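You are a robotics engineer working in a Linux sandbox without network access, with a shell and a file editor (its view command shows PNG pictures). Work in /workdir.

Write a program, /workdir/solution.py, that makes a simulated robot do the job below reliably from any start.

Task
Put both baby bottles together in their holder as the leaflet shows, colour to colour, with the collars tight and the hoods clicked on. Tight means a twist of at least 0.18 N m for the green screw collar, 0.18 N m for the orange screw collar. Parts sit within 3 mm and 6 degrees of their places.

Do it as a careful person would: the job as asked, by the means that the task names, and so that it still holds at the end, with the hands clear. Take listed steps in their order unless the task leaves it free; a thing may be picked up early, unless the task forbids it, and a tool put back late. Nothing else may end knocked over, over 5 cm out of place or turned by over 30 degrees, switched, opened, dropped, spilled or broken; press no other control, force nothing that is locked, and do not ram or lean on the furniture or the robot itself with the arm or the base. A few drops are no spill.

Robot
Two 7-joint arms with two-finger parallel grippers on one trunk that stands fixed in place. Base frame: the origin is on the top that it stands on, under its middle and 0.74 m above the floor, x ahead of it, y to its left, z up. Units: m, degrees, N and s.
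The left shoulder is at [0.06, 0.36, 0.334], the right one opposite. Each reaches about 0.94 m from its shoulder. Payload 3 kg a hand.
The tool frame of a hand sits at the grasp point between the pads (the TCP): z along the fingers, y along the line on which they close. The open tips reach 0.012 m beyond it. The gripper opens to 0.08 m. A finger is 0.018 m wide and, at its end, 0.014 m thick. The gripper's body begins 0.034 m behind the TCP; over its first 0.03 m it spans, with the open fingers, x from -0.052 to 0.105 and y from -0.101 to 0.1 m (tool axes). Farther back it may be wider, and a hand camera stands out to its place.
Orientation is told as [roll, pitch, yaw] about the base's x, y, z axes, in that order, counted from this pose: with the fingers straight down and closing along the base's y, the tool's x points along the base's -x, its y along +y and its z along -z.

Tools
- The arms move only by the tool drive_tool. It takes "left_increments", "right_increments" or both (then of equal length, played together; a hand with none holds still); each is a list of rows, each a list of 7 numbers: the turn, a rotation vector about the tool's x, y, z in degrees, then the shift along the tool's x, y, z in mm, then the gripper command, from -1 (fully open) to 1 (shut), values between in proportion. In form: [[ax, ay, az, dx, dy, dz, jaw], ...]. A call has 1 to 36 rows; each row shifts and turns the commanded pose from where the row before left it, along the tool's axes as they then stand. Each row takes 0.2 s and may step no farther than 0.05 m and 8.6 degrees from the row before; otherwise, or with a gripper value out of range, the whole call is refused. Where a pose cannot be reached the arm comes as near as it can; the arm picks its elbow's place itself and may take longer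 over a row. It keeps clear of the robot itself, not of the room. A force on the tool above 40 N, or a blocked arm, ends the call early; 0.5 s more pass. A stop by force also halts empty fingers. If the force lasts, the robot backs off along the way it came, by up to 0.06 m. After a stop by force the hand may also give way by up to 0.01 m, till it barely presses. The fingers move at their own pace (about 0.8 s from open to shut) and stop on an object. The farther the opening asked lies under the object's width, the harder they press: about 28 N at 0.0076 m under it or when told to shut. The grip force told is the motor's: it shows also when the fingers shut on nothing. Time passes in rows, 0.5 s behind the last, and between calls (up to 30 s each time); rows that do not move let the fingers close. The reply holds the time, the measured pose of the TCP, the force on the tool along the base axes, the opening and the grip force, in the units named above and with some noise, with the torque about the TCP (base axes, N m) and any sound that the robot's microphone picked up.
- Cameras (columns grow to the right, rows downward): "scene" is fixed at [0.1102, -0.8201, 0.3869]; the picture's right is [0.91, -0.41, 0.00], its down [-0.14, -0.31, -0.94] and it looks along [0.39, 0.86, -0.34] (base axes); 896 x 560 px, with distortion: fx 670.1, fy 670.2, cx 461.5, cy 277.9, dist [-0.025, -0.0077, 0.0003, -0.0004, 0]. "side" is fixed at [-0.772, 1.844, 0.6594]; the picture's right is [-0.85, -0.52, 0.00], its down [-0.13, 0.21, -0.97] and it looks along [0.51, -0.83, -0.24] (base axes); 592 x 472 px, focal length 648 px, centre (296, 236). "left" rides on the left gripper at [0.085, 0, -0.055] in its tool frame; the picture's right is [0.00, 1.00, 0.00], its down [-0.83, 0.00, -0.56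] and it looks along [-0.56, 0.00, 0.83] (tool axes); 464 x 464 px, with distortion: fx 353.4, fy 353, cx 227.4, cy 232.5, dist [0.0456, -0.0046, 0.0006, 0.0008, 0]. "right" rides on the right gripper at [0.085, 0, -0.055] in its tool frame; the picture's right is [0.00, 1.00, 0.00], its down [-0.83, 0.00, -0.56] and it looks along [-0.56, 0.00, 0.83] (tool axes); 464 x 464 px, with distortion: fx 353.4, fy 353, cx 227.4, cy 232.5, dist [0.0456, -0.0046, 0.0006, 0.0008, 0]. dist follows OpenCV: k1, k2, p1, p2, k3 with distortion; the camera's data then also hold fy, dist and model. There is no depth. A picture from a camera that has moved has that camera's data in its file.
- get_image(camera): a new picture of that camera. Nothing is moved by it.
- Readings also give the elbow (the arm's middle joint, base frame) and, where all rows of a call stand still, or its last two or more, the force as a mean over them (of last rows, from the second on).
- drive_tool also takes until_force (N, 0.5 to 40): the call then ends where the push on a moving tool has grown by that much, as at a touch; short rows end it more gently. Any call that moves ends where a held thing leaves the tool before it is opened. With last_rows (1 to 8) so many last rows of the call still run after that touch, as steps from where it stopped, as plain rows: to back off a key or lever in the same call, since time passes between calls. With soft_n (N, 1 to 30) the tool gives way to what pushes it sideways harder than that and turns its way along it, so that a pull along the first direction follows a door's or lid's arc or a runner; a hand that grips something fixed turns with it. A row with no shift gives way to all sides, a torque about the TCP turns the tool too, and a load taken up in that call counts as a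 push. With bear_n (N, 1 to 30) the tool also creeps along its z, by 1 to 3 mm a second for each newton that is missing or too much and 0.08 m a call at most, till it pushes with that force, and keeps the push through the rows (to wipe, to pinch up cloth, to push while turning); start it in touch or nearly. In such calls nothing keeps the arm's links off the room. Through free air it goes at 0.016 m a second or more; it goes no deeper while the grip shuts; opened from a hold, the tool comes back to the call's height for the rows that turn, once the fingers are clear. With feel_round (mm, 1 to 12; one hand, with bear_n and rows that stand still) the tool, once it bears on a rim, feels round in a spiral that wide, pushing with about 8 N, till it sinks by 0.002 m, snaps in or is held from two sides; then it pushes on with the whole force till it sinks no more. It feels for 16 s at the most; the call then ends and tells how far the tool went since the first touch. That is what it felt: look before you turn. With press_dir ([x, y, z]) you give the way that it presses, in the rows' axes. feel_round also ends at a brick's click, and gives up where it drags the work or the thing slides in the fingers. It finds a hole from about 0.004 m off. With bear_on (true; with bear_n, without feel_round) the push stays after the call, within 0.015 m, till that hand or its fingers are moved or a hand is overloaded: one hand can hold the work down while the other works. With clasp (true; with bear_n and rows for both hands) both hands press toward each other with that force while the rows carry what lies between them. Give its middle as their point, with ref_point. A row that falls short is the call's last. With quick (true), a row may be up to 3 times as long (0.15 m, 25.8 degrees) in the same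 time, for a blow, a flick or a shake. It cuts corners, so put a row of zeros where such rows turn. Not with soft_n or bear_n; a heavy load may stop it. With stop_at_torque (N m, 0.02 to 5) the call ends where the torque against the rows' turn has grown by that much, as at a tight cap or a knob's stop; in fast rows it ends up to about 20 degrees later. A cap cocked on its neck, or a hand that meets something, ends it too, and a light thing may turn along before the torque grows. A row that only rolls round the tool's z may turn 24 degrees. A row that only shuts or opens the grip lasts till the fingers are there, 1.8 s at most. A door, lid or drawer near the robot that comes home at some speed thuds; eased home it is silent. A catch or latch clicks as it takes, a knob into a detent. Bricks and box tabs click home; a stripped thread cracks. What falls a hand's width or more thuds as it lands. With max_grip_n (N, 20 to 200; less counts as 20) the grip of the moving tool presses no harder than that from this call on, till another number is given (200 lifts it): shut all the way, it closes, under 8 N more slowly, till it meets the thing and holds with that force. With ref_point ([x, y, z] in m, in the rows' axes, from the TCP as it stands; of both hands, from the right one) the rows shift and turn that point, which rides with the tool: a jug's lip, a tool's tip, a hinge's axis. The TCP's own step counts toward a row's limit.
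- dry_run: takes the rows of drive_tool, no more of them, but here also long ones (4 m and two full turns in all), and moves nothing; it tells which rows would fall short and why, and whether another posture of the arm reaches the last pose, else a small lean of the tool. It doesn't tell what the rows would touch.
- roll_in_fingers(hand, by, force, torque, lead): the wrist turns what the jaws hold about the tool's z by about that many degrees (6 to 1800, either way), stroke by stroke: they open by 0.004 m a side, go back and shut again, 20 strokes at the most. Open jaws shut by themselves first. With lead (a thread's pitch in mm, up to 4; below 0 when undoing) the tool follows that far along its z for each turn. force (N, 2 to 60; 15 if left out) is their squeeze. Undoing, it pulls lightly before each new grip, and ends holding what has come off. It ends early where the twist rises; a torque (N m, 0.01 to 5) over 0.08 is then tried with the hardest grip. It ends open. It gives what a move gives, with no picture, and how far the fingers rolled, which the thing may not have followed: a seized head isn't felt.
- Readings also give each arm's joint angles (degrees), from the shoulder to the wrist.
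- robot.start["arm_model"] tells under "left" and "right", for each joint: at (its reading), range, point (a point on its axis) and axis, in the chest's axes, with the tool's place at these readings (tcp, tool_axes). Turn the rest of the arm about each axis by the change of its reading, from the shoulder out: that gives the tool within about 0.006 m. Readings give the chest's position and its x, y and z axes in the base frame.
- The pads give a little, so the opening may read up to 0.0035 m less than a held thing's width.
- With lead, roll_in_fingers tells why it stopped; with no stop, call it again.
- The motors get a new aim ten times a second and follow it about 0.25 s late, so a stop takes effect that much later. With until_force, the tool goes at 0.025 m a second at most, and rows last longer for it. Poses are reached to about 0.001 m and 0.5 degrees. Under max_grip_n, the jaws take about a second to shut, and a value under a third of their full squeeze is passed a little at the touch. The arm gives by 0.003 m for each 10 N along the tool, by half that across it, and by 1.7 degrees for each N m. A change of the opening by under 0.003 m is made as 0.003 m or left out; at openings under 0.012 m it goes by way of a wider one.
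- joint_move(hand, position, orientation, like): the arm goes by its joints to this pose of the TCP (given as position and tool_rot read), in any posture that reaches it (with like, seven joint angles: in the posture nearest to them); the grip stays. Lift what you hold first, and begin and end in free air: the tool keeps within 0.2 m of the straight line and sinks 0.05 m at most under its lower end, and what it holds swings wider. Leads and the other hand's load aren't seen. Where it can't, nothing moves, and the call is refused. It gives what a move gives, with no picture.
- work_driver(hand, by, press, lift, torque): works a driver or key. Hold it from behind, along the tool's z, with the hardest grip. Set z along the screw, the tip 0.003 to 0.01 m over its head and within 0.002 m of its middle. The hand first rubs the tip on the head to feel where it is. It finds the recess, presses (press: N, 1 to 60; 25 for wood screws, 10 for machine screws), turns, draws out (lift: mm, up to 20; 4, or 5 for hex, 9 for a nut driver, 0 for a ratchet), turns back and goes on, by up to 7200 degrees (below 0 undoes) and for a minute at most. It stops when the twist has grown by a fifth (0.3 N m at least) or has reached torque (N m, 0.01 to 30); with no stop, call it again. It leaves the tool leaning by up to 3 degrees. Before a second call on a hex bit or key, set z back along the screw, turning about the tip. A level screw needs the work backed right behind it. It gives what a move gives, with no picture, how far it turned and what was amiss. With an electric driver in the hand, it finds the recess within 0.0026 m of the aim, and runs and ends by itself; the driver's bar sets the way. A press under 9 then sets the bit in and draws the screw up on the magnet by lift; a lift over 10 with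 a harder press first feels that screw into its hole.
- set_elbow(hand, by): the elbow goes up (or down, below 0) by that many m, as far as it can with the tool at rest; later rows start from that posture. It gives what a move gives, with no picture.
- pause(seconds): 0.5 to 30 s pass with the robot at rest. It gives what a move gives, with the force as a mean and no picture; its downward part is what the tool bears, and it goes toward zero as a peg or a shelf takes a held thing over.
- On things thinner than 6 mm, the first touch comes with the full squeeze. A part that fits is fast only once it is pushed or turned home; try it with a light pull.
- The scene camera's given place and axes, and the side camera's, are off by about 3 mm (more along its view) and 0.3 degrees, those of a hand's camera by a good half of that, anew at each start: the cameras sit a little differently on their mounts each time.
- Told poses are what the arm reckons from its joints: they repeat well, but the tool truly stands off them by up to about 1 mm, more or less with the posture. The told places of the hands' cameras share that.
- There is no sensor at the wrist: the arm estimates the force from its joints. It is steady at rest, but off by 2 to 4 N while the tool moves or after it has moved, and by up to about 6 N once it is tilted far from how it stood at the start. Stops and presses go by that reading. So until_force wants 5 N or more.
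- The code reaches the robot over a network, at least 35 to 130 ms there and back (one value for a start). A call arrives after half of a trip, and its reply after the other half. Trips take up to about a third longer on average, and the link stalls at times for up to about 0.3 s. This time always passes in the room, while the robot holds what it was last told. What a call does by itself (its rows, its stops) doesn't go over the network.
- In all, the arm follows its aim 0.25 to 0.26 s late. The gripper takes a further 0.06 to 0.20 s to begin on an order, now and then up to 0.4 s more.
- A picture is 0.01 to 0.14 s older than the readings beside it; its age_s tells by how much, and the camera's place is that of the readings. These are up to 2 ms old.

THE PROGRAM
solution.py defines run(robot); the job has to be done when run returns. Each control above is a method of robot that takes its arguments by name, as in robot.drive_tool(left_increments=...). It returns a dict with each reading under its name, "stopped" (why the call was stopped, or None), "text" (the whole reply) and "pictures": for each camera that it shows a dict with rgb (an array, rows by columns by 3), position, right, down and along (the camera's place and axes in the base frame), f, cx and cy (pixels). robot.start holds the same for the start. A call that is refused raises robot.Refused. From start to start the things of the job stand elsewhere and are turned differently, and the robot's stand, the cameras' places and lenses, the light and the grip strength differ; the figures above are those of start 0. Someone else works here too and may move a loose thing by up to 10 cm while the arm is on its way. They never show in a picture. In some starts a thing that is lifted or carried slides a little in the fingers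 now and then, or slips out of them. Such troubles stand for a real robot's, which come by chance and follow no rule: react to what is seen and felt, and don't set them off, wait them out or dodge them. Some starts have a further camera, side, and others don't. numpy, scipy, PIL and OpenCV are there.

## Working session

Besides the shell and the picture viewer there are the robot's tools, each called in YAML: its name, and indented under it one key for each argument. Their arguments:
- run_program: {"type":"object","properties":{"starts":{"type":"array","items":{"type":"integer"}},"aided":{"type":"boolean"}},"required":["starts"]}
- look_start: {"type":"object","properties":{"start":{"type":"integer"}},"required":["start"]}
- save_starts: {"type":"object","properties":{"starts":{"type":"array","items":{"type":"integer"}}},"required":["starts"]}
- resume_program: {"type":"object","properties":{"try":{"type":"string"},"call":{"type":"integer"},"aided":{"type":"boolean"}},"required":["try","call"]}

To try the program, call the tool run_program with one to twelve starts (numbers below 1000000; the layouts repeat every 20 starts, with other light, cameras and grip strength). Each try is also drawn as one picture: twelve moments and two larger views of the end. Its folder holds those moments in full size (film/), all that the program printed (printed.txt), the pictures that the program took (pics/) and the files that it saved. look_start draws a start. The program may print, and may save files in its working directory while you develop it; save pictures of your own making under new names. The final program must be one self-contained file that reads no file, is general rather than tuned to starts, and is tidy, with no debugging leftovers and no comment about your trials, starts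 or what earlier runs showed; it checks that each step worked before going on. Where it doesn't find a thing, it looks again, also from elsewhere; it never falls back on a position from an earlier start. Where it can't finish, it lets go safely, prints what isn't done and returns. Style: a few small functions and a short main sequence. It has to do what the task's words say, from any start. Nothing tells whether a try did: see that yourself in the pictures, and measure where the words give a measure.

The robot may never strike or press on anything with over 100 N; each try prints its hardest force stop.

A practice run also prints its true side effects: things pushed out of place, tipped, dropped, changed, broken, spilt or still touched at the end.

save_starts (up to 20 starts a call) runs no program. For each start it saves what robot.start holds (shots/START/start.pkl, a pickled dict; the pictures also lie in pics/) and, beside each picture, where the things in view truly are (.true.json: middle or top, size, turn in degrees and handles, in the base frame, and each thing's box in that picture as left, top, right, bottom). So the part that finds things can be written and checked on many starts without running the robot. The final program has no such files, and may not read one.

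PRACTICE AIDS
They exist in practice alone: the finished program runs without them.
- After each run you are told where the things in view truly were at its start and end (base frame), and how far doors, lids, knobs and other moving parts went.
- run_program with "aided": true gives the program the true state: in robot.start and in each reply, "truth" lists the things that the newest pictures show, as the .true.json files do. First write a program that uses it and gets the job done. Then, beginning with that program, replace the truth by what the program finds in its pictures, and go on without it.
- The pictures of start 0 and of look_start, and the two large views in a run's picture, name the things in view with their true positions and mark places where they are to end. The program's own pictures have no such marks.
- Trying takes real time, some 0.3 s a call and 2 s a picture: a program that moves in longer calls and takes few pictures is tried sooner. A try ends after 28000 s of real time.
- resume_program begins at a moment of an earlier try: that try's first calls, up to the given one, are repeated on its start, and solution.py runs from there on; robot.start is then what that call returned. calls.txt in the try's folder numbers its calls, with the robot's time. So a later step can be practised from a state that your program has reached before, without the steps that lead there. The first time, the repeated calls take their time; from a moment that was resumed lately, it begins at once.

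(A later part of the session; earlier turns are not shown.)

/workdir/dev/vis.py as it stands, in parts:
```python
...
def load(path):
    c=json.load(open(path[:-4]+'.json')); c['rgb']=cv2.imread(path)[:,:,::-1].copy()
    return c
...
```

View /tmp/m.png

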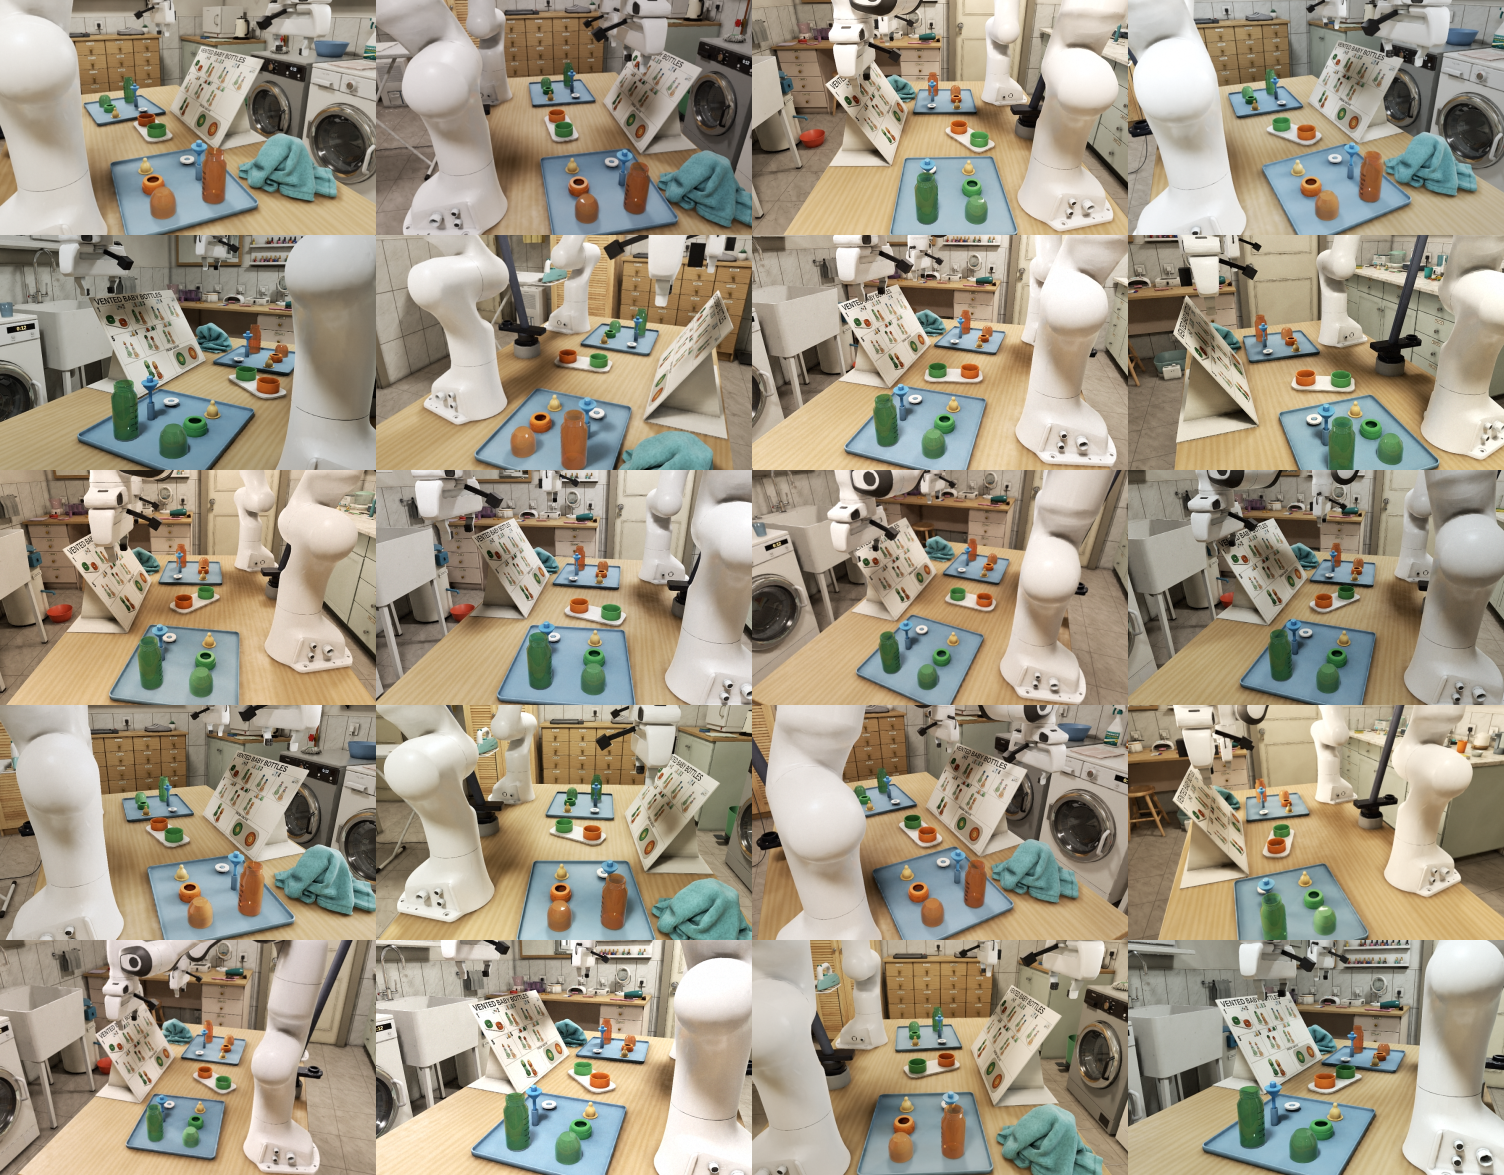

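```bash
cd /workdir; ls runs/016_start0; cat dev/e11c.py; for r in 014 015 016; do echo == $r; cut -c1-170 runs/${r}_start0/printed.txt | head -45; done
```

```text
calls.txt
film
film.png
pics
printed.txt
solution.py

def run(robot):
    L, Rr = Arm(robot, 'left'), Arm(robot, 'right')
    L.r = Rr.r = robot.pause(seconds=0.5)
    L.jaw = 1
    L.drive([[0, 0, 0, 0, 0, 0, 1]] * 5, bear_n=2)
    L.width(0.06)
    g = np.array([0.350, 0.018])
    L.go([*g, 0.2], L.R)
    L.drive([[0, 0, -1, 0, 0, 0, L.jaw]] * 1)
    L.go([*g, 0.23], orient(0, 0, -90))
    th = 25
    R = orient(0, -(90 - th), 90)
    p = np.array([*g, 0.09]) - R[:, 2] * 0.007
    Rr.r = robot.joint_move(hand='right', position=[float(v) for v in p - R[:, 2] * 0.1 + [0, 0, 0.03]], orientation=[0, -(90 - th), 90])
    Rr.width(0.07)
    Rr.go(p - R[:, 2] * 0.05, R); Rr.look(); Rr.go(p, R, step=0.005, until_force=12); Rr.say('at'); Rr.grip(1); Rr.say('held'); Rr.look(); tr(robot, 'green baby', 'holder')
    L.go([*g, 0.1415], orient(0, 0, -55), step=0.005, until_force=12); L.say('down'); L.grip(1); L.say('grip'); L.look(); Rr.look('side'); Rr.look('scene')
    def rep(tag, T, T2):
        r = robot.get_image(camera='scene')
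        b, c, h = (truth(r, n) for n in ('green baby bottle', 'green screw collar', 'twin bottle holder'))
        print(tag, 'T %.2f T2 %.2f' % (np.mean(T), np.mean(T2)), L.r['left_tool_rot'][2], L.F[2], 'b', b['yaw'], 'c', c['yaw'], 'rel', (c['yaw'] - b['yaw']) % 360, str(L.r['stopped'] or '')[:50])
    def step(a, n, tag, **kw):
        T = []; T2 = []
        for j in range(n):
            L.drive([[0, 0, a, 0, 0, a / 100, 1]], **kw); T.append(L.r['left_torque'][2]); T2.append(L.r['right_torque'][2])
        rep(tag, T, T2); return np.mean(T)
    for s in range(2):
        for k in range(7): step(2.5, 4, 'f')
        if s: break
        L.width(0.06); L.go(L.p, orient(0, 0, -55)); L.grip(1); rep('regrip', [L.r['left_torque'][2]], [L.r['right_torque'][2]])
    L.width(0.06); L.go(L.p, orient(0, 0, -55)); L.grip(1)
    for k in range(5): step(2.5, 4, 'press', bear_n=25)
== 014
at t 435.6 right [0.3499, 0.0122, 0.093] [0.2, -64.7, 89.7] F [1.8, -3.3, -1.1] T [0.03, 0.03, 0.41] w 0.07 g 0.1  
held t 437.3 right [0.3501, 0.0122, 0.0929] [0.1, -64.8, 90.1] F [1.6, -2.6, 0.7] T [-0.26, 0.05, 0.35] w 0.0512 g 28.1  
   truth [('twin bottle ', [0.348, 0.075, 0.019], 91.0, 0), ('green baby b', [0.35, 0.018, 0.067], -160.0, 0)]
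down t 441.7 left [0.3501, 0.0178, 0.1403] [0.0, -0.1, -90.1] F [0.0, 0.6, 0.8] T [0.13, 0.07, 0.07] w 0.06 g 0.1  
grip t 443.4 left [0.3502, 0.0181, 0.1399] [-0.3, 0.3, -90.1] F [0.5, 0.7, 0.7] T [0.11, -0.34, 0.1] w 0.0464 g 27.8  
back t 445.5 left [0.3504, 0.0177, 0.1399] [0.0, 0.1, -60.3] F [1.8, -1.9, 1.8] T [0.27, 0.28, -0.26] w 0.046 g 26.8  
T 0.50 0.23  T2 -0.12 0.31 -62.8 [1.4, 0.4, 2.4] b -162.0 c -95.0 rel 67.0 
T 0.65 0.04  T2 -0.64 0.03 -66.9 [0.0, 1.4, 0.3] b -162.0 c -95.0 rel 67.0 
T 0.68 0.05  T2 -0.54 0.03 -71.1 [-1.4, 1.6, 2.0] b -162.0 c -95.0 rel 67.0 
T 0.55 0.07  T2 -0.44 0.04 -75.2 [0.2, 0.8, 1.1] b -162.0 c -95.0 rel 67.0 
T 0.34 0.03  T2 -0.30 0.07 -79.7 [0.4, -1.2, 1.8] b -161.0 c -94.0 rel 67.0 
T 0.36 0.06  T2 -0.26 0.07 -83.0 [1.8, 0.3, 1.1] b -162.0 c -95.0 rel 67.0 
T 0.75 0.07  T2 -0.52 0.07 -86.8 [1.0, 0.5, 1.5] b -163.0 c -96.0 rel 67.0 
T 0.71 0.08  T2 -0.49 0.04 -90.8 [1.4, 1.2, 0.8] b -163.0 c -96.0 rel 67.0 
T 0.53 0.08  T2 -0.34 0.07 -95.2 [2.5, -1.6, 1.4] b -162.0 c -96.0 rel 66.0 
T 0.40 0.03  T2 -0.19 0.07 -99.1 [1.2, -0.8, 1.8] b -162.0 c -95.0 rel 67.0 
T 0.38 0.07  T2 0.01 0.10 -103.7 [0.9, 0.2, 0.5] b -162.0 c -95.0 rel 67.0 
T 0.32 0.09  T2 -0.16 0.09 -107.0 [2.6, -0.1, 1.1] b -163.0 c -96.0 rel 67.0 
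T 0.67 0.04  T2 -0.37 0.04 -110.7 [3.0, 1.2, 0.3] b -163.0 c -96.0 rel 67.0 
T 0.59 0.02  T2 -0.21 0.08 -115.0 [1.0, 0.1, 0.8] b -163.0 c -96.0 rel 67.0 
T 0.52 0.07  T2 -0.31 0.11 -119.0 [1.6, -1.3, 0.8] b -163.0 c -96.0 rel 67.0 
T 0.39 0.04  T2 -0.29 0.07 -123.3 [1.1, 0.0, 0.5] b -163.0 c -96.0 rel 67.0 
== 015
at t 373.5 right [0.3497, 0.0116, 0.0928] [-0.5, -64.9, 90.4] F [3.0, -3.2, 1.1] T [-0.19, 0.07, 0.3] w 0.07 g 0.1  
held t 375.0 right [0.3498, 0.0115, 0.0929] [-0.6, -64.9, 90.5] F [2.9, -3.1, 1.2] T [-0.2, 0.06, 0.3] w 0.0513 g 27.5  
   truth [('twin bottle ', [0.347, 0.075, 0.019], 92.0, 0), ('green baby b', [0.35, 0.019, 0.067], 0.0, 0)]
down t 379.4 left [0.349, 0.0174, 0.1398] [0.2, 0.1, -59.9] F [-1.0, 0.4, 1.9] T [0.07, 0.08, 0.14] w 0.0598 g 0.0  
grip t 380.9 left [0.3503, 0.0183, 0.1402] [0.2, 0.1, -59.8] F [1.5, 1.4, 2.4] T [-0.07, 0.48, 0.06] w 0.046 g 28.0  
f T 0.55 T2 -0.09 -66.8 0.9 b -1.0 c 103.0 rel 104.0 
f T 0.68 T2 -0.23 -69.8 1.9 b -2.0 c 100.0 rel 102.0 
f T 0.60 T2 -0.16 -72.9 0.3 b -2.0 c 97.0 rel 99.0 
f T 0.71 T2 -0.33 -75.7 1.1 b -2.0 c 95.0 rel 97.0 
f T 0.71 T2 -0.32 -78.5 2.7 b -2.0 c 93.0 rel 95.0 
f T 0.76 T2 -0.30 -81.6 0.5 b -2.0 c 91.0 rel 93.0 
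f T 0.65 T2 -0.17 -84.7 1.4 b -2.0 c 90.0 rel 92.0 
f T 0.49 T2 -0.15 -87.9 0.1 b -2.0 c 89.0 rel 91.0 
f T 0.54 T2 -0.05 -90.8 1.1 b -2.0 c 88.0 rel 90.0 
f T 0.54 T2 0.00 -93.7 -0.1 b -2.0 c 88.0 rel 90.0 
f T 0.47 T2 -0.09 -97.3 0.3 b -2.0 c 88.0 rel 90.0 
f T 0.39 T2 -0.03 -100.2 0.3 b -2.0 c 88.0 rel 90.0 
f T 0.53 T2 -0.17 -103.0 0.2 b -2.0 c 87.0 rel 89.0 
f T 0.61 T2 -0.35 -105.6 -0.2 b -2.0 c 87.0 rel 89.0 
f T 0.82 T2 -0.47 -108.5 0.0 b -3.0 c 85.0 rel 88.0 
b T 0.42 T2 -0.05 -107.5 1.4 b -2.0 c 86.0 rel 88.0 
b T -0.14 T2 0.55 -106.7 1.6 b -1.0 c 87.0 rel 88.0 
b T -0.50 T2 0.76 -104.8 1.6 b -1.0 c 88.0 rel 89.0 
b T -0.57 T2 0.88 -102.9 0.5 b -1.0 c 88.0 rel 89.0 
b T -0.63 T2 0.87 -101.2 -0.1 b -1.0 c 89.0 rel 90.0 
b T -0.69 T2 0.95 -99.3 2.1 b 0.0 c 90.0 rel 90.0 
b T -0.84 T2 0.91 -97.3 -0.2 b 0.0 c 90.0 rel 90.0 
b T -0.89 T2 0.92 -95.4 0.7 b 0.0 c 91.0 rel 91.0 
b T -0.63 T2 0.82 -93.0 -0.8 b -1.0 c 91.0 rel 92.0 
b T -0.57 T2 0.79 -91.0 0.2 b -1.0 c 92.0 rel 93.0 
== 016
at t 345.9 right [0.3501, 0.0113, 0.0943] [0.4, -65.1, 89.7] F [2.7, -3.7, -1.8] T [0.0, 0.17, 0.3] w 0.07 g 0.1  
held t 347.6 right [0.3503, 0.0117, 0.0944] [0.3, -65.2, 89.8] F [2.1, -3.4, 0.1] T [-0.17, 0.14, 0.19] w 0.0513 g 28.0  
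   truth [('twin bottle ', [0.347, 0.075, 0.019], 92.0, 0), ('green baby b', [0.351, 0.019, 0.067], 0.0, 1)]
down t 352.0 left [0.3497, 0.0178, 0.1419] [0.0, -0.1, -54.9] F [0.0, -0.2, -0.4] T [0.07, -0.07, 0.18] w 0.0598 g 0.1  
grip t 353.7 left [0.3503, 0.018, 0.1418] [0.2, -0.1, -54.7] F [4.1, 2.5, 0.4] T [-0.06, 0.0, 0.05] w 0.0457 g 28.3  
f T -0.09 T2 0.15 -64.9 0.1 b 0.0 c -168.0 rel 192.0 
f T -0.03 T2 0.07 -74.8 -0.3 b 0.0 c -178.0 rel 182.0 
f T -0.05 T2 -0.01 -85.0 0.8 b 0.0 c 172.0 rel 172.0 
f T 0.01 T2 0.10 -94.6 1.1 b 0.0 c 163.0 rel 163.0 
f T -0.00 T2 0.14 -104.4 0.4 b 0.0 c 153.0 rel 153.0 
f T -0.09 T2 0.27 -114.8 -0.1 b 0.0 c 142.0 rel 142.0 
f T 0.16 T2 0.12 -124.7 -0.4 b 0.0 c 133.0 rel 133.0 
regrip T -0.14 T2 0.15 -55.3 0.9 b 0.0 c 133.0 rel 133.0 
f T -0.02 T2 0.10 -65.3 -0.2 b -1.0 c 123.0 rel 124.0 
f T 0.29 T2 -0.10 -74.3 0.8 b -1.0 c 116.0 rel 117.0 
f T 0.58 T2 -0.40 -84.1 -1.2 b -2.0 c 112.0 rel 114.0 
f T 0.49 T2 -0.33 -94.3 0.0 b -2.0 c 109.0 rel 111.0 
f T 0.41 T2 -0.11 -104.3 0.5 b -2.0 c 108.0 rel 110.0 
f T 0.66 T2 -0.42 -114.2 1.8 b -3.0 c 106.0 rel 109.0 
f T 0.58 T2 -0.34 -124.6 0.2 b -2.0 c 106.0 rel 108.0 
press T 0.02 T2 0.27 -65.0 29.1 b -2.0 c 97.0 rel 99.0 
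press T 0.19 T2 0.25 -74.8 25.9 b -2.0 c 88.0 rel 90.0 
press T 0.11 T2 0.17 -85.0 23.6 b -2.0 c 77.0 rel 79.0 
press T 0.08 T2 0.09 -94.8 25.9 b -2.0 c 68.0 rel 70.0 
press T 0.22 T2 -0.07 -104.6 25.8 b -2.0 c 62.0 rel 64.0 
```

```bash
mkdir -p /workdir/src && cd /workdir/src && cat > a_body.py <<'E'
"""Puts two vented baby bottles together in their holder, in the leaflet's order."""
from collections import namedtuple

import cv2
import numpy as np
from scipy.optimize import least_squares
from scipy.spatial.transform import Rotation

UP = np.array([0.0, 0.0, 1.0])
CAMERA_AT = np.array([0.085, 0.0, -0.055])
CAMERA_ALONG = np.array([-0.56, 0.0, 0.83])
FULL_OPENING = 0.08
TRAVEL_HEIGHT = 0.23

# A pose of the tool: its place, its turn about the vertical, and how far its back leans ahead.
Pose = namedtuple('Pose', 'place yaw lean')


class Trouble(Exception):
    """A step that could not be done."""


def axes_of(yaw, lean):
    return Rotation.from_euler('yz', [lean, yaw], degrees=True).as_matrix() @ np.diag([-1.0, 1.0, -1.0])


def at(xy, z):
    return np.array([xy[0], xy[1], z])


def shifted(pose, by):
    return pose._replace(place=pose.place + by)


def raised(pose, z):
    return pose._replace(place=at(pose.place, z))


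def heading(degrees):
    return np.array([np.cos(np.radians(degrees)), np.sin(np.radians(degrees)), 0.0])


def bearing(vector):
    return float(np.degrees(np.arctan2(vector[1], vector[0])))


def apart(a, b):
    return float(np.hypot(a[0] - b[0], a[1] - b[1]))


def view_pose(target, distance, yaw, lean):
    """The pose in which the hand's camera has the target in the middle of its picture."""
    return Pose(target - axes_of(yaw, lean) @ (CAMERA_AT + CAMERA_ALONG * distance), yaw, lean)


# ---------------------------------------------------------------- the arms

class Arm:
    def __init__(self, robot, name):
        self.robot, self.name, self.reply = robot, name, robot.start
        self.side = 1 if name == 'left' else -1
        self.shoulder = np.array(robot.start['chest position']) + robot.start['arm_model'][name]['point'][0]
        self.yaw, self.jaw = 0.0, -1.0

    def read(self, what):
        return np.array(self.reply[f'{self.name}_{what}'])

    @property
    def place(self):
        return self.read('position')

    @property
    def axes(self):
        return Rotation.from_euler('xyz', self.read('tool_rot'), degrees=True).as_matrix() @ axes_of(0, 0)

    @property
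    def pose(self):
        across = self.axes[:, 1]
        yaw = self.yaw + (bearing(across) - 90 - self.yaw + 180) % 360 - 180
        lean = np.degrees(np.arctan2(-self.axes[:, 2] @ heading(yaw), -self.axes[2, 2]))
        return Pose(self.place, yaw, float(lean))

    def rows(self, way, step, turn):
        rows, last, place, axes = [], self.pose, self.place, self.axes
        for goal in way:
            swing = np.hypot(goal.yaw - last.yaw, goal.lean - last.lean)
            count = int(max(np.linalg.norm(goal.place - last.place) / step, swing / turn)) + 1
            for share in np.arange(1, count + 1) / count:
                there = Pose(*(a + share * (b - a) for a, b in zip(last, goal)))
                turned = axes_of(there.yaw, there.lean)
                spin = Rotation.from_matrix(axes.T @ turned).as_rotvec(degrees=True)
                rows.append([*map(float, spin), *map(float, axes.T @ (there.place - place) * 1000), self.jaw])
                place, axes = there.place, turned
            last = goal
        return rows

    def drive(self, rows, **options):
        """Plays the rows; true if nothing stopped them."""
        for first in range(0, len(rows), 36):
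            self.reply = self.robot.drive_tool(**{f'{self.name}_increments': rows[first:first + 36]}, **options)
            self.yaw = self.pose.yaw
            if self.reply['stopped']:
                return False
        return True

    def move(self, *way, step=0.04, turn=7.0, **options):
        rows = self.rows(way, step, turn)
        return all(self.drive(rows[first:first + 24], **options) for first in range(0, len(rows), 24))

    def settle(self, pose):
        for _ in range(3):
            if not self.move(pose, step=0.015):
                return False
            if np.linalg.norm(self.place - pose.place) < 0.0004:
                break
        return np.linalg.norm(self.place - pose.place) < 0.002

    def reaches(self, *way):
        for step, turn in ((0.05, 10), (0.1, 20), (0.2, 45)):
            rows = self.rows(way, step, turn)
            if len(rows) <= 36:
                break
        return 'every row is in reach' in self.robot.dry_run(**{f'{self.name}_increments': rows})['text']

    def grip(self, width, **options):
        self.jaw = float(np.clip(1 - 2 * width / FULL_OPENING, -1, 1))
        self.drive([[0, 0, 0, 0, 0, 0, self.jaw]], **options)
        return float(self.read('width'))

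    def over(self, goal, height):
        """The way up to that height, across and down to the goal."""
        here = self.pose
        top = max(height, min(here.place[2], goal.place[2]))
        return [raised(here, max(top, here.place[2])), raised(goal, max(top, goal.place[2])), goal]

    def natural_yaw(self, xy):
        return bearing(at(xy, 0) - self.shoulder)


# ---------------------------------------------------------------- keeping the hand clear

def block(xs, ys, backs, spacing=0.012):
    """Points on a box in the tool's axes; backs are distances behind the grasp point."""
    grid = [np.linspace(a, b, int(abs(b - a) / spacing) + 2) for a, b in (xs, ys, backs)]
    return np.stack(np.meshgrid(*grid), -1).reshape(-1, 3) * [1, 1, -1]


def drum(radius, backs):
    turns, back = np.meshgrid(np.linspace(0, 2 * np.pi, 24, endpoint=False), np.arange(*backs, 0.02))
    return np.stack([radius * np.cos(turns), radius * np.sin(turns), -back], -1).reshape(-1, 3)


HAND_BODY = np.vstack([
    block((-0.021, 0.021), (-0.102, 0.102), (0.034, 0.1)),
    block((-0.052, -0.03), (-0.03, 0.03), (0.046, 0.08)),
    block((0.078, 0.11), (-0.014, 0.014), (0.052, 0.082)),
    block((0.03, 0.08), (-0.008, 0.008), (0.07, 0.095)),
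    drum(0.05, (0.1, 0.125)), drum(0.09, (0.125, 0.29))])


def hand_points(pose, opening):
    half = opening / 2
    finger = np.vstack([block((-0.009, 0.009), (half, half + 0.015), (-0.012, 0.004), 0.005),
                        block((-0.011, 0.011), (half, half + 0.021), (0.004, 0.018), 0.007),
                        block((-0.011, 0.011), (half, half + 0.028), (0.018, 0.034), 0.008)])
    return pose.place + np.vstack([finger, finger * [1, -1, 1], HAND_BODY]) @ axes_of(pose.yaw, pose.lean).T


def clearance(pose, opening, posts):
    """The least gap between the hand and upright posts, given as rows of x, y, radius and top."""
    points, posts = hand_points(pose, opening), np.array(posts)
    posts = posts[np.hypot(*(posts[:, :2] - pose.place[:2]).T) < 0.4]
    beside = np.hypot(points[:, :1] - posts[:, 0], points[:, 1:2] - posts[:, 1]) - posts[:, 2]
    return float(np.maximum(beside, points[:, 2:] - posts[:, 3]).min(initial=1.0))

E
cat > t_hold.py <<'E'

def run(robot):
    L, R = Arm(robot, 'left'), Arm(robot, 'right')
    for a in (L, R):
        a.move(*a.over(Pose(np.array([0.35, a.side * 0.48, 0.32]), 0, 0), 0.36))
        print(a.name, a.pose, a.read('joint angles'))
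    a = R
    for xy in [(0.18, 0.0), (0.23, 0.1), (0.23, -0.08), (0.33, 0.0), (0.33, 0.17), (0.33, -0.09), (0.44, 0.0), (0.42, 0.15)]:
        out = []
        for phi in range(0, 181, 20):
            Z = axes_of(phi, -65)[:, 2]
            g = Pose(at(xy, 0.09) - Z * 0.007, phi, -65)
            pre = shifted(g, -heading(phi) * 0.08)
            ok = a.reaches(Pose(at(pre.place, 0.3), phi, -20), raised(pre, 0.25), pre, g)
            out.append(phi if ok else '-')
        print(xy, out)
    # pick reach
    a = L
    for r in (0.15, 0.18, 0.21, 0.24, 0.27):
        for lean in (0, 15, 30, 45):
            out = []
            for yaw in (-90, -60, -30, 0, 30, 60, 90):
                g = Pose(np.array([0.06 + r, 0.36, 0.025]), yaw, lean)
                ok = a.reaches(raised(g, 0.2), g)
                out.append(yaw if ok else '-')
            print(r, lean, out)
E
cat a_body.py t_hold.py > ../solution.py
```

```text
(no output)
```

run_program:
  starts: [0]

```text
start 0: the program ran to its end; ended at 28 s after 222 calls; force stops 0; side effects: none; picture: runs/018_start0/film.png
truly, at the start (base frame, m): twin bottle holder middle [0.347, 0.075, 0.019], turned 92.0 degrees; green baby bottle middle [0.35, 0.448, 0.062], turned -84.0 degrees; blue vent tube middle [0.359, 0.363, 0.056], turned -84.0 degrees; white vent ring middle [0.368, 0.279, 0.015], turned -84.0 degrees; baby bottle teat middle [0.253, 0.267, 0.023], turned -84.0 degrees; orange baby bottle middle [0.361, -0.365, 0.062], turned -93.0 degrees; blue vent tube middle [0.365, -0.28, 0.056], turned -93.0 degrees; white vent ring middle [0.369, -0.195, 0.015], turned -93.0 degrees; baby bottle teat middle [0.254, -0.19, 0.023], turned -93.0 degrees; green screw collar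 middle [0.244, 0.351, 0.017], turned -84.0 degrees; green teat hood middle [0.235, 0.436, 0.029], turned -84.0 degrees; orange screw collar middle [0.25, -0.275, 0.017], turned -93.0 degrees; orange teat hood middle [0.246, -0.36, 0.029], turned -93.0 degrees; teal t-shirt middle [0.563, -0.361, 0.032], its own corners (two of the hem, then the upper outer ends) [[0.484, -0.365, 0.001], [0.556, -0.357, 0.001], [0.612, -0.459, 0.001], [0.508, -0.284, 0.001]], the middle of its top edge [0.647, -0.383, 0.005], 21% lying open; baby bottle leaflet middle [0.575, 0.05, 0.133], turned -90.0 degrees; first bottle tray middle [0.299, 0.357, 0.022], turned -84.0 degrees
truly, at the end (base frame, m): twin bottle holder middle [0.347, 0.075, 0.019], turned 92.0 degrees; green baby bottle middle [0.35, 0.448, 0.062], turned -84.0 degrees; blue vent tube middle [0.359, 0.363, 0.056], turned -84.0 degrees; white vent ring middle [0.368, 0.279, 0.015], turned -84.0 degrees; baby bottle teat middle [0.253, 0.267, 0.023], turned -84.0 degrees; orange baby bottle middle [0.361, -0.365, 0.062], turned -93.0 degrees; blue vent tube middle [0.365, -0.28, 0.056], turned -93.0 degrees; white vent ring middle [0.369, -0.195, 0.015], turned -93.0 degrees; baby bottle teat middle [0.254, -0.19, 0.023], turned -93.0 degrees; green screw collar middle [0.244, 0.351, 0.017], turned -84.0 degrees; green teat hood middle [0.235, 0.436, 0.029], turned -84.0 degrees; orange screw collar middle [0.25, -0.275, 0.017], turned -93.0 degrees; orange teat hood middle [0.246, -0.36, 0.029], turned -93.0 degrees; first bottle tray middle [0.299, 0.357, 0.022], turned -84.0 degrees; teal t-shirt middle [0.563, -0.361, 0.032], its own corners (two of the hem, then the upper outer ends) [[0.484, -0.365, 0.001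], [0.556, -0.357, 0.001], [0.612, -0.459, 0.001], [0.508, -0.284, 0.001]], the middle of its top edge [0.647, -0.383, 0.005], 21% lying open; second bottle tray middle [0.305, -0.277, 0.022], turned -93.0 degrees
left Pose(place=array([0.3492, 0.4805, 0.3201]), yaw=0.0, lean=0.0) [ -7.  -44.5 -14.7 158.9 -11.3  65.1 -12.8]
right Pose(place=array([ 0.35  , -0.4799,  0.3193]), yaw=0.19982546698619785, lean=-0.1000003046169558) [ -9.8 -44.  -11.9 159.1  -9.2  64.5 -14.6]
(0.18, 0.0) ['-', '-', '-', '-', '-', '-', 120, 140, 160, 180]
(0.23, 0.1) ['-', '-', '-', '-', 80, 100, 120, 140, 160, 180]
(0.23, -0.08) ['-', '-', '-', '-', '-', '-', 120, 140, 160, 180]
(0.33, 0.0) ['-', 20, '-', '-', 80, 100, 120, 140, 160, 180]
(0.33, 0.17) ['-', '-', '-', '-', 80, 100, 120, 140, 160, 180]
(0.33, -0.09) [0, '-', '-', '-', '-', 100, 120, 140, 160, 180]
(0.44, 0.0) ['-', '-', '-', 60, 80, 100, 120, 140, 160, 180]
(0.42, 0.15) ['-', '-', '-', '-', 80, 100, 120, 140, 160, '-']
0.15 0 ['-', '-', '-', '-', '-', '-', '-']
0.15 15 ['-', '-', '-', '-', '-', '-', '-']
0.15 30 ['-', '-', '-', '-', '-', '-', '-']
0.15 45 ['-', '-', -30, 0, 30, '-', '-']
0.18 0 ['-', '-', '-', '-', '-', '-', '-']
0.18 15 ['-', '-', '-', '-', '-', '-', '-']
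0.18 30 ['-', '-', -30, 0, 30, 60, '-']
0.18 45 ['-', -60, -30, 0, 30, 60, '-']
0.21 0 ['-', '-', '-', '-', '-', '-', '-']
0.21 15 ['-', '-', '-', '-', '-', '-', '-']
0.21 30 ['-', -60, -30, 0, 30, 60, '-']
0.21 45 ['-', -60, -30, 0, 30, 60, 90]
0.24 0 ['-', '-', '-', '-', '-', '-', '-']
0.24 15 ['-', '-', -30, 0, 30, 60, '-']
0.24 30 ['-', -60, -30, 0, 30, 60, 90]
0.24 45 [-90, -60, -30, 0, 30, 60, 90]
0.27 0 [-90, -60, -30, 0, 30, 60, 90]
0.27 15 [-90, -60, -30, 0, 30, 60, 90]
0.27 30 [-90, -60, -30, 0, 30, 60, 90]
0.27 45 [-90, -60, -30, 0, 30, 60, 90]
```

```bash
cd /workdir/src && cat > ../dev/ik.py <<'E'
import pickle,numpy as np,sys
sys.path.insert(0,'/workdir/src')
from a_body import *
S=pickle.load(open('/workdir/shots/0/start.pkl','rb'))
def fk(m,q,chest=np.array(S['chest position'])):
    R=np.eye(3);t=np.zeros(3);pts=[]
    for p,a,d in zip(m['point'],m['axis'],np.radians(np.array(q)-m['at'])):
        p=np.array(p);pts.append(R@p+t+chest)
        r=Rotation.from_rotvec(np.array(a)*d).as_matrix()
        t=t+R@(p-r@p);R=R@r
    return R@m['tcp']+t+chest,R@np.array(m['tool_axes']).T,np.array(pts)
def ik(m,pose,q0):
    lo,hi=np.array(m['range']).T; A=axes_of(pose.yaw,pose.lean)
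    def f(q):
        p,R,_=fk(m,q)
        mar=np.minimum(q-lo,hi-q)
        return np.r_[(p-pose.place)*1000,Rotation.from_matrix(R@A.T).as_rotvec()*200,0.05*np.maximum(0,25-mar)]
    r=least_squares(f,np.clip(q0,lo+1,hi-1),bounds=(lo,hi),max_nfev=60)
    return r.x,np.abs(r.fun[:6]).max(),np.minimum(r.x-lo,hi-r.x).min()
if __name__=='__main__':
    m=S['arm_model']['right']; rng=np.random.default_rng(0)
    print(fk(m,[47,-5,-23,162,102,56,-156])[:2])
    for xy in [(0.175,0.0),(0.2,0.08),(0.25,0.0),(0.3,0.08),(0.33,-0.08)]:
        for phi in (40,60,80):
            Z=axes_of(phi,-65)[:,2]; g=Pose(at(xy,0.09)-Z*0.007,phi,-65)
            best=None
            for k in range(5):
                q,e,mar=ik(m,g,np.array([47,-5,-23,162,102,56,-156])+rng.normal(0,25*(k>0),7))
                if e<0.5 and (best is None or mar>best[1]): best=(q,mar)
            print(xy,phi,None if best is None else (np.round(best[0]),round(best[1]),np.round(fk(m,best[0])[2][[3,4]],2).tolist()))
E
time python3 ../dev/ik.py
```

```text
(array([ 0.35283867, -0.09205523,  0.17255   ]), array([[-2.20461144e-03, -9.99992297e-01,  4.64255778e-03],
       [-4.22107092e-01,  5.22448870e-03,  9.06533002e-01],
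       [-9.06550712e-01, -2.53628160e-06, -4.22113412e-01]]))
(0.175, 0.0) 40 None
(0.175, 0.0) 60 None
(0.175, 0.0) 80 (array([   4.,   13.,   56.,  169.,  164.,   59., -191.]), 0, [[0.17, -0.28, 0.63], [0.16, -0.16, 0.26]])
(0.2, 0.08) 40 None
(0.2, 0.08) 60 None
(0.2, 0.08) 80 None
(0.25, 0.0) 40 (array([  7., -99., 130., 152., 163.,  19., -36.]), 0, [[-0.25, -0.34, 0.23], [0.04, -0.1, 0.12]])
(0.25, 0.0) 60 None
(0.25, 0.0) 80 (array([   0.,   15.,   47.,  163.,  149.,   53., -187.]), 11, [[0.2, -0.3, 0.62], [0.23, -0.16, 0.26]])
(0.3, 0.08) 40 None
(0.3, 0.08) 60 None
(0.3, 0.08) 80 (array([  21.,   21.,   31.,  147.,  150.,   47., -182.]), 14, [[0.21, -0.26, 0.6], [0.28, -0.08, 0.26]])
(0.33, -0.08) 40 None
(0.33, -0.08) 60 (array([ -19.,   14.,   51.,  166.,  155.,   56., -188.]), 8, [[0.2, -0.34, 0.63], [0.26, -0.22, 0.26]])
(0.33, -0.08) 80 (array([  -5.,   12.,   32.,  162.,  124.,   55., -177.]), 12, [[0.2, -0.33, 0.63], [0.3, -0.23, 0.26]])
real	0m3.202s
user	0m3.281s
sys	0m0.068s
```

```bash
cd /workdir/src && cat > ../dev/ik2.py <<'E'
from ik import *
m=S['arm_model']['right']; rng=np.random.default_rng(0)
seeds=[[20,10,30,155,130,55,-175],[20,10,30,155,-150,55,100],[60,10,-30,155,-150,55,80],[50,30,0,150,0,170,0],[90,20,-30,150,-100,70,60],[0,30,60,150,60,150,-60],[90,50,-60,150,-60,150,60]]
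for xy in [(0.175,0.0),(0.2,0.08),(0.25,0.0),(0.3,0.08),(0.33,-0.08)]:
    for phi in (0,20,40,60,70,80,90):
        Z=axes_of(phi,-65)[:,2]; g=Pose(at(xy,0.09)-Z*0.007,phi,-65)
        out=[]
        for k,s in enumerate(seeds):
            q,e,mar=ik(m,g,np.array(s,float))
            if e<0.5 and mar>4: out.append((mar,k,q))
        out.sort(key=lambda t:-t[0])
        print(xy,phi,[(k,round(mar)) for mar,k,q in out],*( (np.round(out[0][2]),np.round(fk(m,out[0][2])[2][[3,4]],2).tolist()) if out else ()))
E
cd ../dev && time python3 ik2.py
```

```text
(0.175, 0.0) 0 [(2, 19), (1, 19), (6, 17), (3, 17), (5, 17)] [  8. -76. 118. 155.  29.  29.  95.] [[-0.26, -0.33, 0.37], [-0.02, -0.09, 0.19]]
(0.175, 0.0) 20 [(6, 16), (4, 13), (1, 13), (2, 13), (5, 13)] [  59.   15.   35.  158. -103.   71. -192.] [[0.1, -0.21, 0.62], [0.03, -0.07, 0.26]]
(0.175, 0.0) 40 [(6, 9)] [ 113.   10.  -21.  165. -127.   58. -183.] [[0.04, -0.23, 0.63], [0.06, -0.1, 0.26]]
(0.175, 0.0) 60 [(6, 6)] [ 141.   13.  -54.  168. -157.   57. -171.] [[0.01, -0.23, 0.63], [0.08, -0.13, 0.26]]
(0.175, 0.0) 70 []
(0.175, 0.0) 80 []
(0.175, 0.0) 90 [(0, 7), (5, 7)] [   2.   14.   54.  167.  148.   55. -188.] [[0.18, -0.29, 0.63], [0.19, -0.16, 0.26]]
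(0.2, 0.08) 0 [(6, 9), (5, 9), (3, 8)] [  51.   32.   42.  136.  -90.   86. -200.] [[0.16, -0.16, 0.57], [0.04, 0.05, 0.26]]
(0.2, 0.08) 20 [(6, 12), (5, 8)] [  89.   19.    1.  146. -102.   61. -197.] [[0.06, -0.18, 0.61], [0.06, 0.0, 0.26]]
(0.2, 0.08) 40 [(6, 23)] [ 121.   19.  -34.  151. -128.   48. -184.] [[0.01, -0.19, 0.61], [0.08, -0.03, 0.26]]
(0.2, 0.08) 60 [(6, 4)] [ 122.   19.  -40.  154. -160.   50. -172.] [[0.02, -0.19, 0.61], [0.11, -0.05, 0.26]]
(0.2, 0.08) 70 []
(0.2, 0.08) 80 []
(0.2, 0.08) 90 [(5, 13), (0, 13)] [  23.   19.   38.  153.  151.   49. -185.] [[0.19, -0.25, 0.61], [0.21, -0.08, 0.26]]
(0.25, 0.0) 0 [(6, 14), (3, 13), (5, 12)] [  76.   17.    8.  150.  -90.   67. -195.] [[0.09, -0.19, 0.61], [0.09, -0.02, 0.26]]
(0.25, 0.0) 20 [(6, 17), (3, 15), (5, 14), (4, 6), (2, 6)] [  89.   13.   -8.  157. -114.   59. -189.] [[0.07, -0.21, 0.62], [0.11, -0.07, 0.26]]
(0.25, 0.0) 40 [(6, 13)] [ 135.   20.  -55.  161. -142.   49. -171.] [[-0.0, -0.2, 0.61], [0.12, -0.09, 0.26]]
(0.25, 0.0) 60 []
(0.25, 0.0) 70 []
(0.25, 0.0) 80 [(0, 11), (5, 11)] [   0.   15.   47.  163.  149.   53. -187.] [[0.2, -0.3, 0.62], [0.23, -0.16, 0.26]]
(0.25, 0.0) 90 [(5, 14), (0, 14)] [ -11.   20.   54.  160.  133.   48. -186.] [[0.22, -0.32, 0.61], [0.26, -0.16, 0.26]]
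(0.3, 0.08) 0 [(1, 8), (2, 8), (4, 8), (6, 7), (5, 6), (3, 5)] [156.  76. -65. 143.  10.  12.  98.] [[-0.2, -0.16, 0.37], [0.11, -0.01, 0.19]]
(0.3, 0.08) 20 [(6, 21), (4, 14), (2, 13), (0, 11), (5, 9)] [ 121.   30.  -45.  141. -112.   39. -188.] [[0.0, -0.15, 0.58], [0.16, 0.02, 0.26]]
(0.3, 0.08) 40 [(6, 18)] [ 106.   22.  -34.  146. -146.   45. -178.] [[0.06, -0.17, 0.6], [0.18, -0.02, 0.26]]
(0.3, 0.08) 60 []
(0.3, 0.08) 70 []
(0.3, 0.08) 80 [(5, 14), (0, 14)] [  21.   21.   31.  147.  150.   47. -182.] [[0.21, -0.26, 0.6], [0.28, -0.08, 0.26]]
(0.3, 0.08) 90 [(5, 30), (0, 29)] [  14.   24.   36.  144.  134.   44. -178.] [[0.23, -0.27, 0.6], [0.3, -0.08, 0.26]]
(0.33, -0.08) 0 [(6, 15), (3, 14), (2, 14), (5, 14), (4, 11)] [  71.   12.   -3.  159. -109.   61. -189.] [[0.11, -0.22, 0.63], [0.17, -0.09, 0.26]]
(0.33, -0.08) 20 [(6, 11), (5, 9), (3, 8)] [ 117.   16.  -52.  163. -135.   51. -175.] [[0.05, -0.21, 0.62], [0.18, -0.13, 0.26]]
(0.33, -0.08) 40 []
(0.33, -0.08) 60 [(0, 8)] [ -19.   14.   51.  166.  155.   56. -188.] [[0.2, -0.34, 0.63], [0.26, -0.22, 0.26]]
(0.33, -0.08) 70 [(0, 10), (5, 5)] [ -26.   16.   53.  164.  139.   52. -186.] [[0.21, -0.36, 0.62], [0.29, -0.23, 0.26]]
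(0.33, -0.08) 80 [(5, 14), (0, 14), (2, 8), (4, 8), (1, 8)] [ -39.   25.   61.  160.  123.   43. -186.] [[0.24, -0.41, 0.6], [0.31, -0.24, 0.26]]
(0.33, -0.08) 90 [(4, 20), (2, 20), (1, 20), (5, 16), (0, 15)] [ 119.  -79. -130.  144. -139.   -8.   20.] [[0.27, -0.61, 0.34], [0.36, -0.31, 0.11]]
real	0m8.516s
user	0m8.538s
sys	0m0.076s
```

```bash
cd /workdir/src && python3 - <<'E'
import json,glob
out=[]
for i in range(20):
    T={}
    for c in ('scene','side','left','right'):
        for t in json.load(open(f'/workdir/shots/{i}/pics/000_{c}.true.json'))['things']: T[t['name']]=t
    h=T['twin bottle holder'];l=T['baby bottle leaflet']
    out.append((*h['centre'][:2],h['yaw'],l['centre'][0],l['centre'][1]))
    if i==0: print(l)
open('t_hold.py','w').write('LAY='+repr(out)+'''
def run(robot):
    L, R = Arm(robot, 'left'), Arm(robot, 'right')
    for a in (L, R):
        a.move(*a.over(Pose(np.array([0.35, a.side * 0.48, 0.32]), 0, 0), 0.36))
    for i, (x, y, yaw, lx, ly) in enumerate(LAY):
        leaf = [(lx - 0.1 + 0.72 * z + 0.02, ly + dy, 0.02, z + 0.02) for dy in np.arange(-0.2, 0.21, 0.02) for z in np.arange(0, 0.26, 0.02)]
        for s in (1, -1):
            b = np.array([x, y, 0]) + s * 0.055 * heading(yaw); o = np.array([x, y, 0]) - s * 0.055 * heading(yaw)
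            posts = leaf + [(*o[:2], 0.026, 0.15), (*o[:2], 0.014, 0.171), (0, 0, 0.06, 1.0)]
            cands = []
            for a in (L, R):
                for phi in np.arange(65, 181, 5) * -a.side:
                    g = Pose(at(b, 0.09) - axes_of(phi, -65)[:, 2] * 0.007, phi, -65)
                    pre = shifted(g, -heading(phi) * 0.02)
                    c = min(clearance(g, 0.075, posts), clearance(pre, 0.075, posts))
                    if c > 0.0: cands.append((-min(c, 0.02) + abs(abs(phi) - 115) * 5e-5, c, a, g, pre))
            cands.sort(key=lambda t: t[0]); res = None
            for n, (_, c, a, g, pre) in enumerate(cands):
                if a.reaches(Pose(at(b, 0.28), g.yaw, 0), raised(pre, 0.27), pre, g):
                    res = (n, a.name, int(g.yaw), round(c, 3)); break
            print(i, np.round(b[:2], 3), len(cands), res)
''')
E
cat a_body.py t_hold.py > ../solution.py
```

```text
{'name': 'baby bottle leaflet', 'centre': [0.575, 0.05, 0.133], 'size': [0.42, 0.193, 0.265], 'yaw': -90.0, 'tilt': 0, 'foot_top_z': [0.0, 0.265], 'box': [310, -8, 468, 172]}
```

run_program:
  starts: [0]

```text
start 0: the program ran to its end; ended at 35 s after 76 calls; force stops 0; side effects: none; picture: runs/019_start0/film.png
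truly, at the start (base frame, m): twin bottle holder middle [0.347, 0.075, 0.019], turned 92.0 degrees; green baby bottle middle [0.35, 0.448, 0.062], turned -84.0 degrees; blue vent tube middle [0.359, 0.363, 0.056], turned -84.0 degrees; white vent ring middle [0.368, 0.279, 0.015], turned -84.0 degrees; baby bottle teat middle [0.253, 0.267, 0.023], turned -84.0 degrees; orange baby bottle middle [0.361, -0.365, 0.062], turned -93.0 degrees; blue vent tube middle [0.365, -0.28, 0.056], turned -93.0 degrees; white vent ring middle [0.369, -0.195, 0.015], turned -93.0 degrees; baby bottle teat middle [0.254, -0.19, 0.023], turned -93.0 degrees; green screw collar middle [0.244, 0.351, 0.017], turned -84.0 degrees; green teat hood middle [0.235, 0.436, 0.029], turned -84.0 degrees; orange screw collar middle [0.25, -0.275, 0.017], turned -93.0 degrees; orange teat hood middle [0.246, -0.36, 0.029], turned -93.0 degrees; teal t-shirt middle [0.563, -0.361, 0.032], its own corners (two of the hem, then the upper outer ends) [[0.484, -0.365, 0.001], [0.556, -0.357, 0.001], [0.612, -0.459, 0.001], [0.508, -0.284, 0.001]], the middle of its top edge [0.647, -0.383, 0.005], 21% lying open; baby bottle leaflet middle [0.575, 0.05, 0.133], turned -90.0 degrees; first bottle tray middle [0.299, 0.357, 0.022], turned -84.0 degrees
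truly, at the end (base frame, m): twin bottle holder middle [0.347, 0.075, 0.019], turned 92.0 degrees; green baby bottle middle [0.35, 0.448, 0.062], turned -84.0 degrees; blue vent tube middle [0.359, 0.363, 0.056], turned -84.0 degrees; white vent ring middle [0.368, 0.279, 0.015], turned -84.0 degrees; baby bottle teat middle [0.253, 0.267, 0.023], turned -84.0 degrees; orange baby bottle middle [0.361, -0.365, 0.062], turned -93.0 degrees; blue vent tube middle [0.365, -0.28, 0.056], turned -93.0 degrees; white vent ring middle [0.369, -0.195, 0.015], turned -93.0 degrees; baby bottle teat middle [0.254, -0.19, 0.023], turned -93.0 degrees; green screw collar middle [0.244, 0.351, 0.017], turned -84.0 degrees; green teat hood middle [0.235, 0.436, 0.029], turned -84.0 degrees; orange screw collar middle [0.25, -0.275, 0.017], turned -93.0 degrees; orange teat hood middle [0.246, -0.36, 0.029], turned -93.0 degrees; first bottle tray middle [0.299, 0.357, 0.022], turned -84.0 degrees; teal t-shirt middle [0.563, -0.361, 0.032], its own corners (two of the hem, then the upper outer ends) [[0.484, -0.365, 0.001], [0.556, -0.357, 0.001], [0.612, -0.459, 0.001], [0.508, -0.284, 0.001]], the middle of its top edge [0.647, -0.383, 0.005], 21% lying open; second bottle tray middle [0.305, -0.277, 0.022], turned -93.0 degrees
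0 [0.345 0.13 ] 14 (0, 'left', -115, 0.031)
0 [0.349 0.02 ] 13 (0, 'right', 115, 0.026)
1 [0.305 0.064] 19 (0, 'left', -115, 0.061)
1 [ 0.315 -0.046] 18 (0, 'right', 115, 0.069)
2 [ 0.263 -0.007] 21 (0, 'right', 115, 0.075)
2 [0.199 0.081] 17 (2, 'left', -120, 0.034)
3 [ 0.392 -0.082] 15 (0, 'right', 115, 0.034)
3 [0.336 0.014] 16 (0, 'left', -115, 0.04)
4 [0.24  0.014] 13 (0, 'left', -115, 0.027)
4 [ 0.326 -0.054] 23 (0, 'right', 115, 0.064)
5 [ 0.175 -0.013] 10 (6, 'left', -85, 0.005)
5 [ 0.285 -0.005] 24 (0, 'left', -115, 0.037)
6 [0.298 0.108] 11 (0, 'right', 90, 0.027)
6 [0.406 0.132] 14 (0, 'left', -115, 0.025)
7 [ 0.307 -0.011] 20 (0, 'right', 115, 0.049)
7 [0.209 0.037] 12 (9, 'left', -110, 0.014)
8 [0.37  0.111] 14 (0, 'left', -115, 0.045)
8 [0.29  0.035] 15 (0, 'right', 115, 0.032)
9 [0.361 0.041] 21 (0, 'right', 115, 0.046)
9 [0.257 0.075] 11 (9, 'left', -105, 0.009)
10 [0.246 0.072] 11 (8, 'right', 80, 0.016)
10 [0.356 0.066] 18 (0, 'left', -115, 0.033)
11 [0.393 0.039] 13 (0, 'left', -115, 0.03)
11 [ 0.325 -0.047] 16 (0, 'right', 115, 0.036)
12 [0.317 0.091] 18 (0, 'left', -115, 0.054)
12 [ 0.341 -0.017] 15 (0, 'right', 115, 0.055)
13 [ 0.389 -0.049] 15 (0, 'right', 115, 0.033)
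13 [0.291 0.003] 11 (0, 'left', -105, 0.027)
14 [ 0.379 -0.038] 12 (0, 'right', 105, 0.021)
14 [0.365 0.072] 13 (0, 'left', -110, 0.026)
15 [0.409 0.09 ] 13 (0, 'left', -105, 0.022)
15 [ 0.373 -0.014] 13 (0, 'right', 115, 0.031)
16 [ 0.349 -0.025] 20 (0, 'right', 115, 0.061)
16 [0.259 0.039] 13 (0, 'left', -115, 0.022)
17 [0.327 0.056] 15 (0, 'left', -115, 0.032)
17 [ 0.407 -0.02 ] 12 (0, 'right', 115, 0.022)
18 [0.373 0.098] 14 (0, 'left', -110, 0.027)
18 [0.271 0.056] 11 (0, 'right', 100, 0.025)
19 [0.393 0.105] 14 (0, 'left', -115, 0.032)
19 [ 0.363 -0.001] 14 (0, 'right', 115, 0.045)
```

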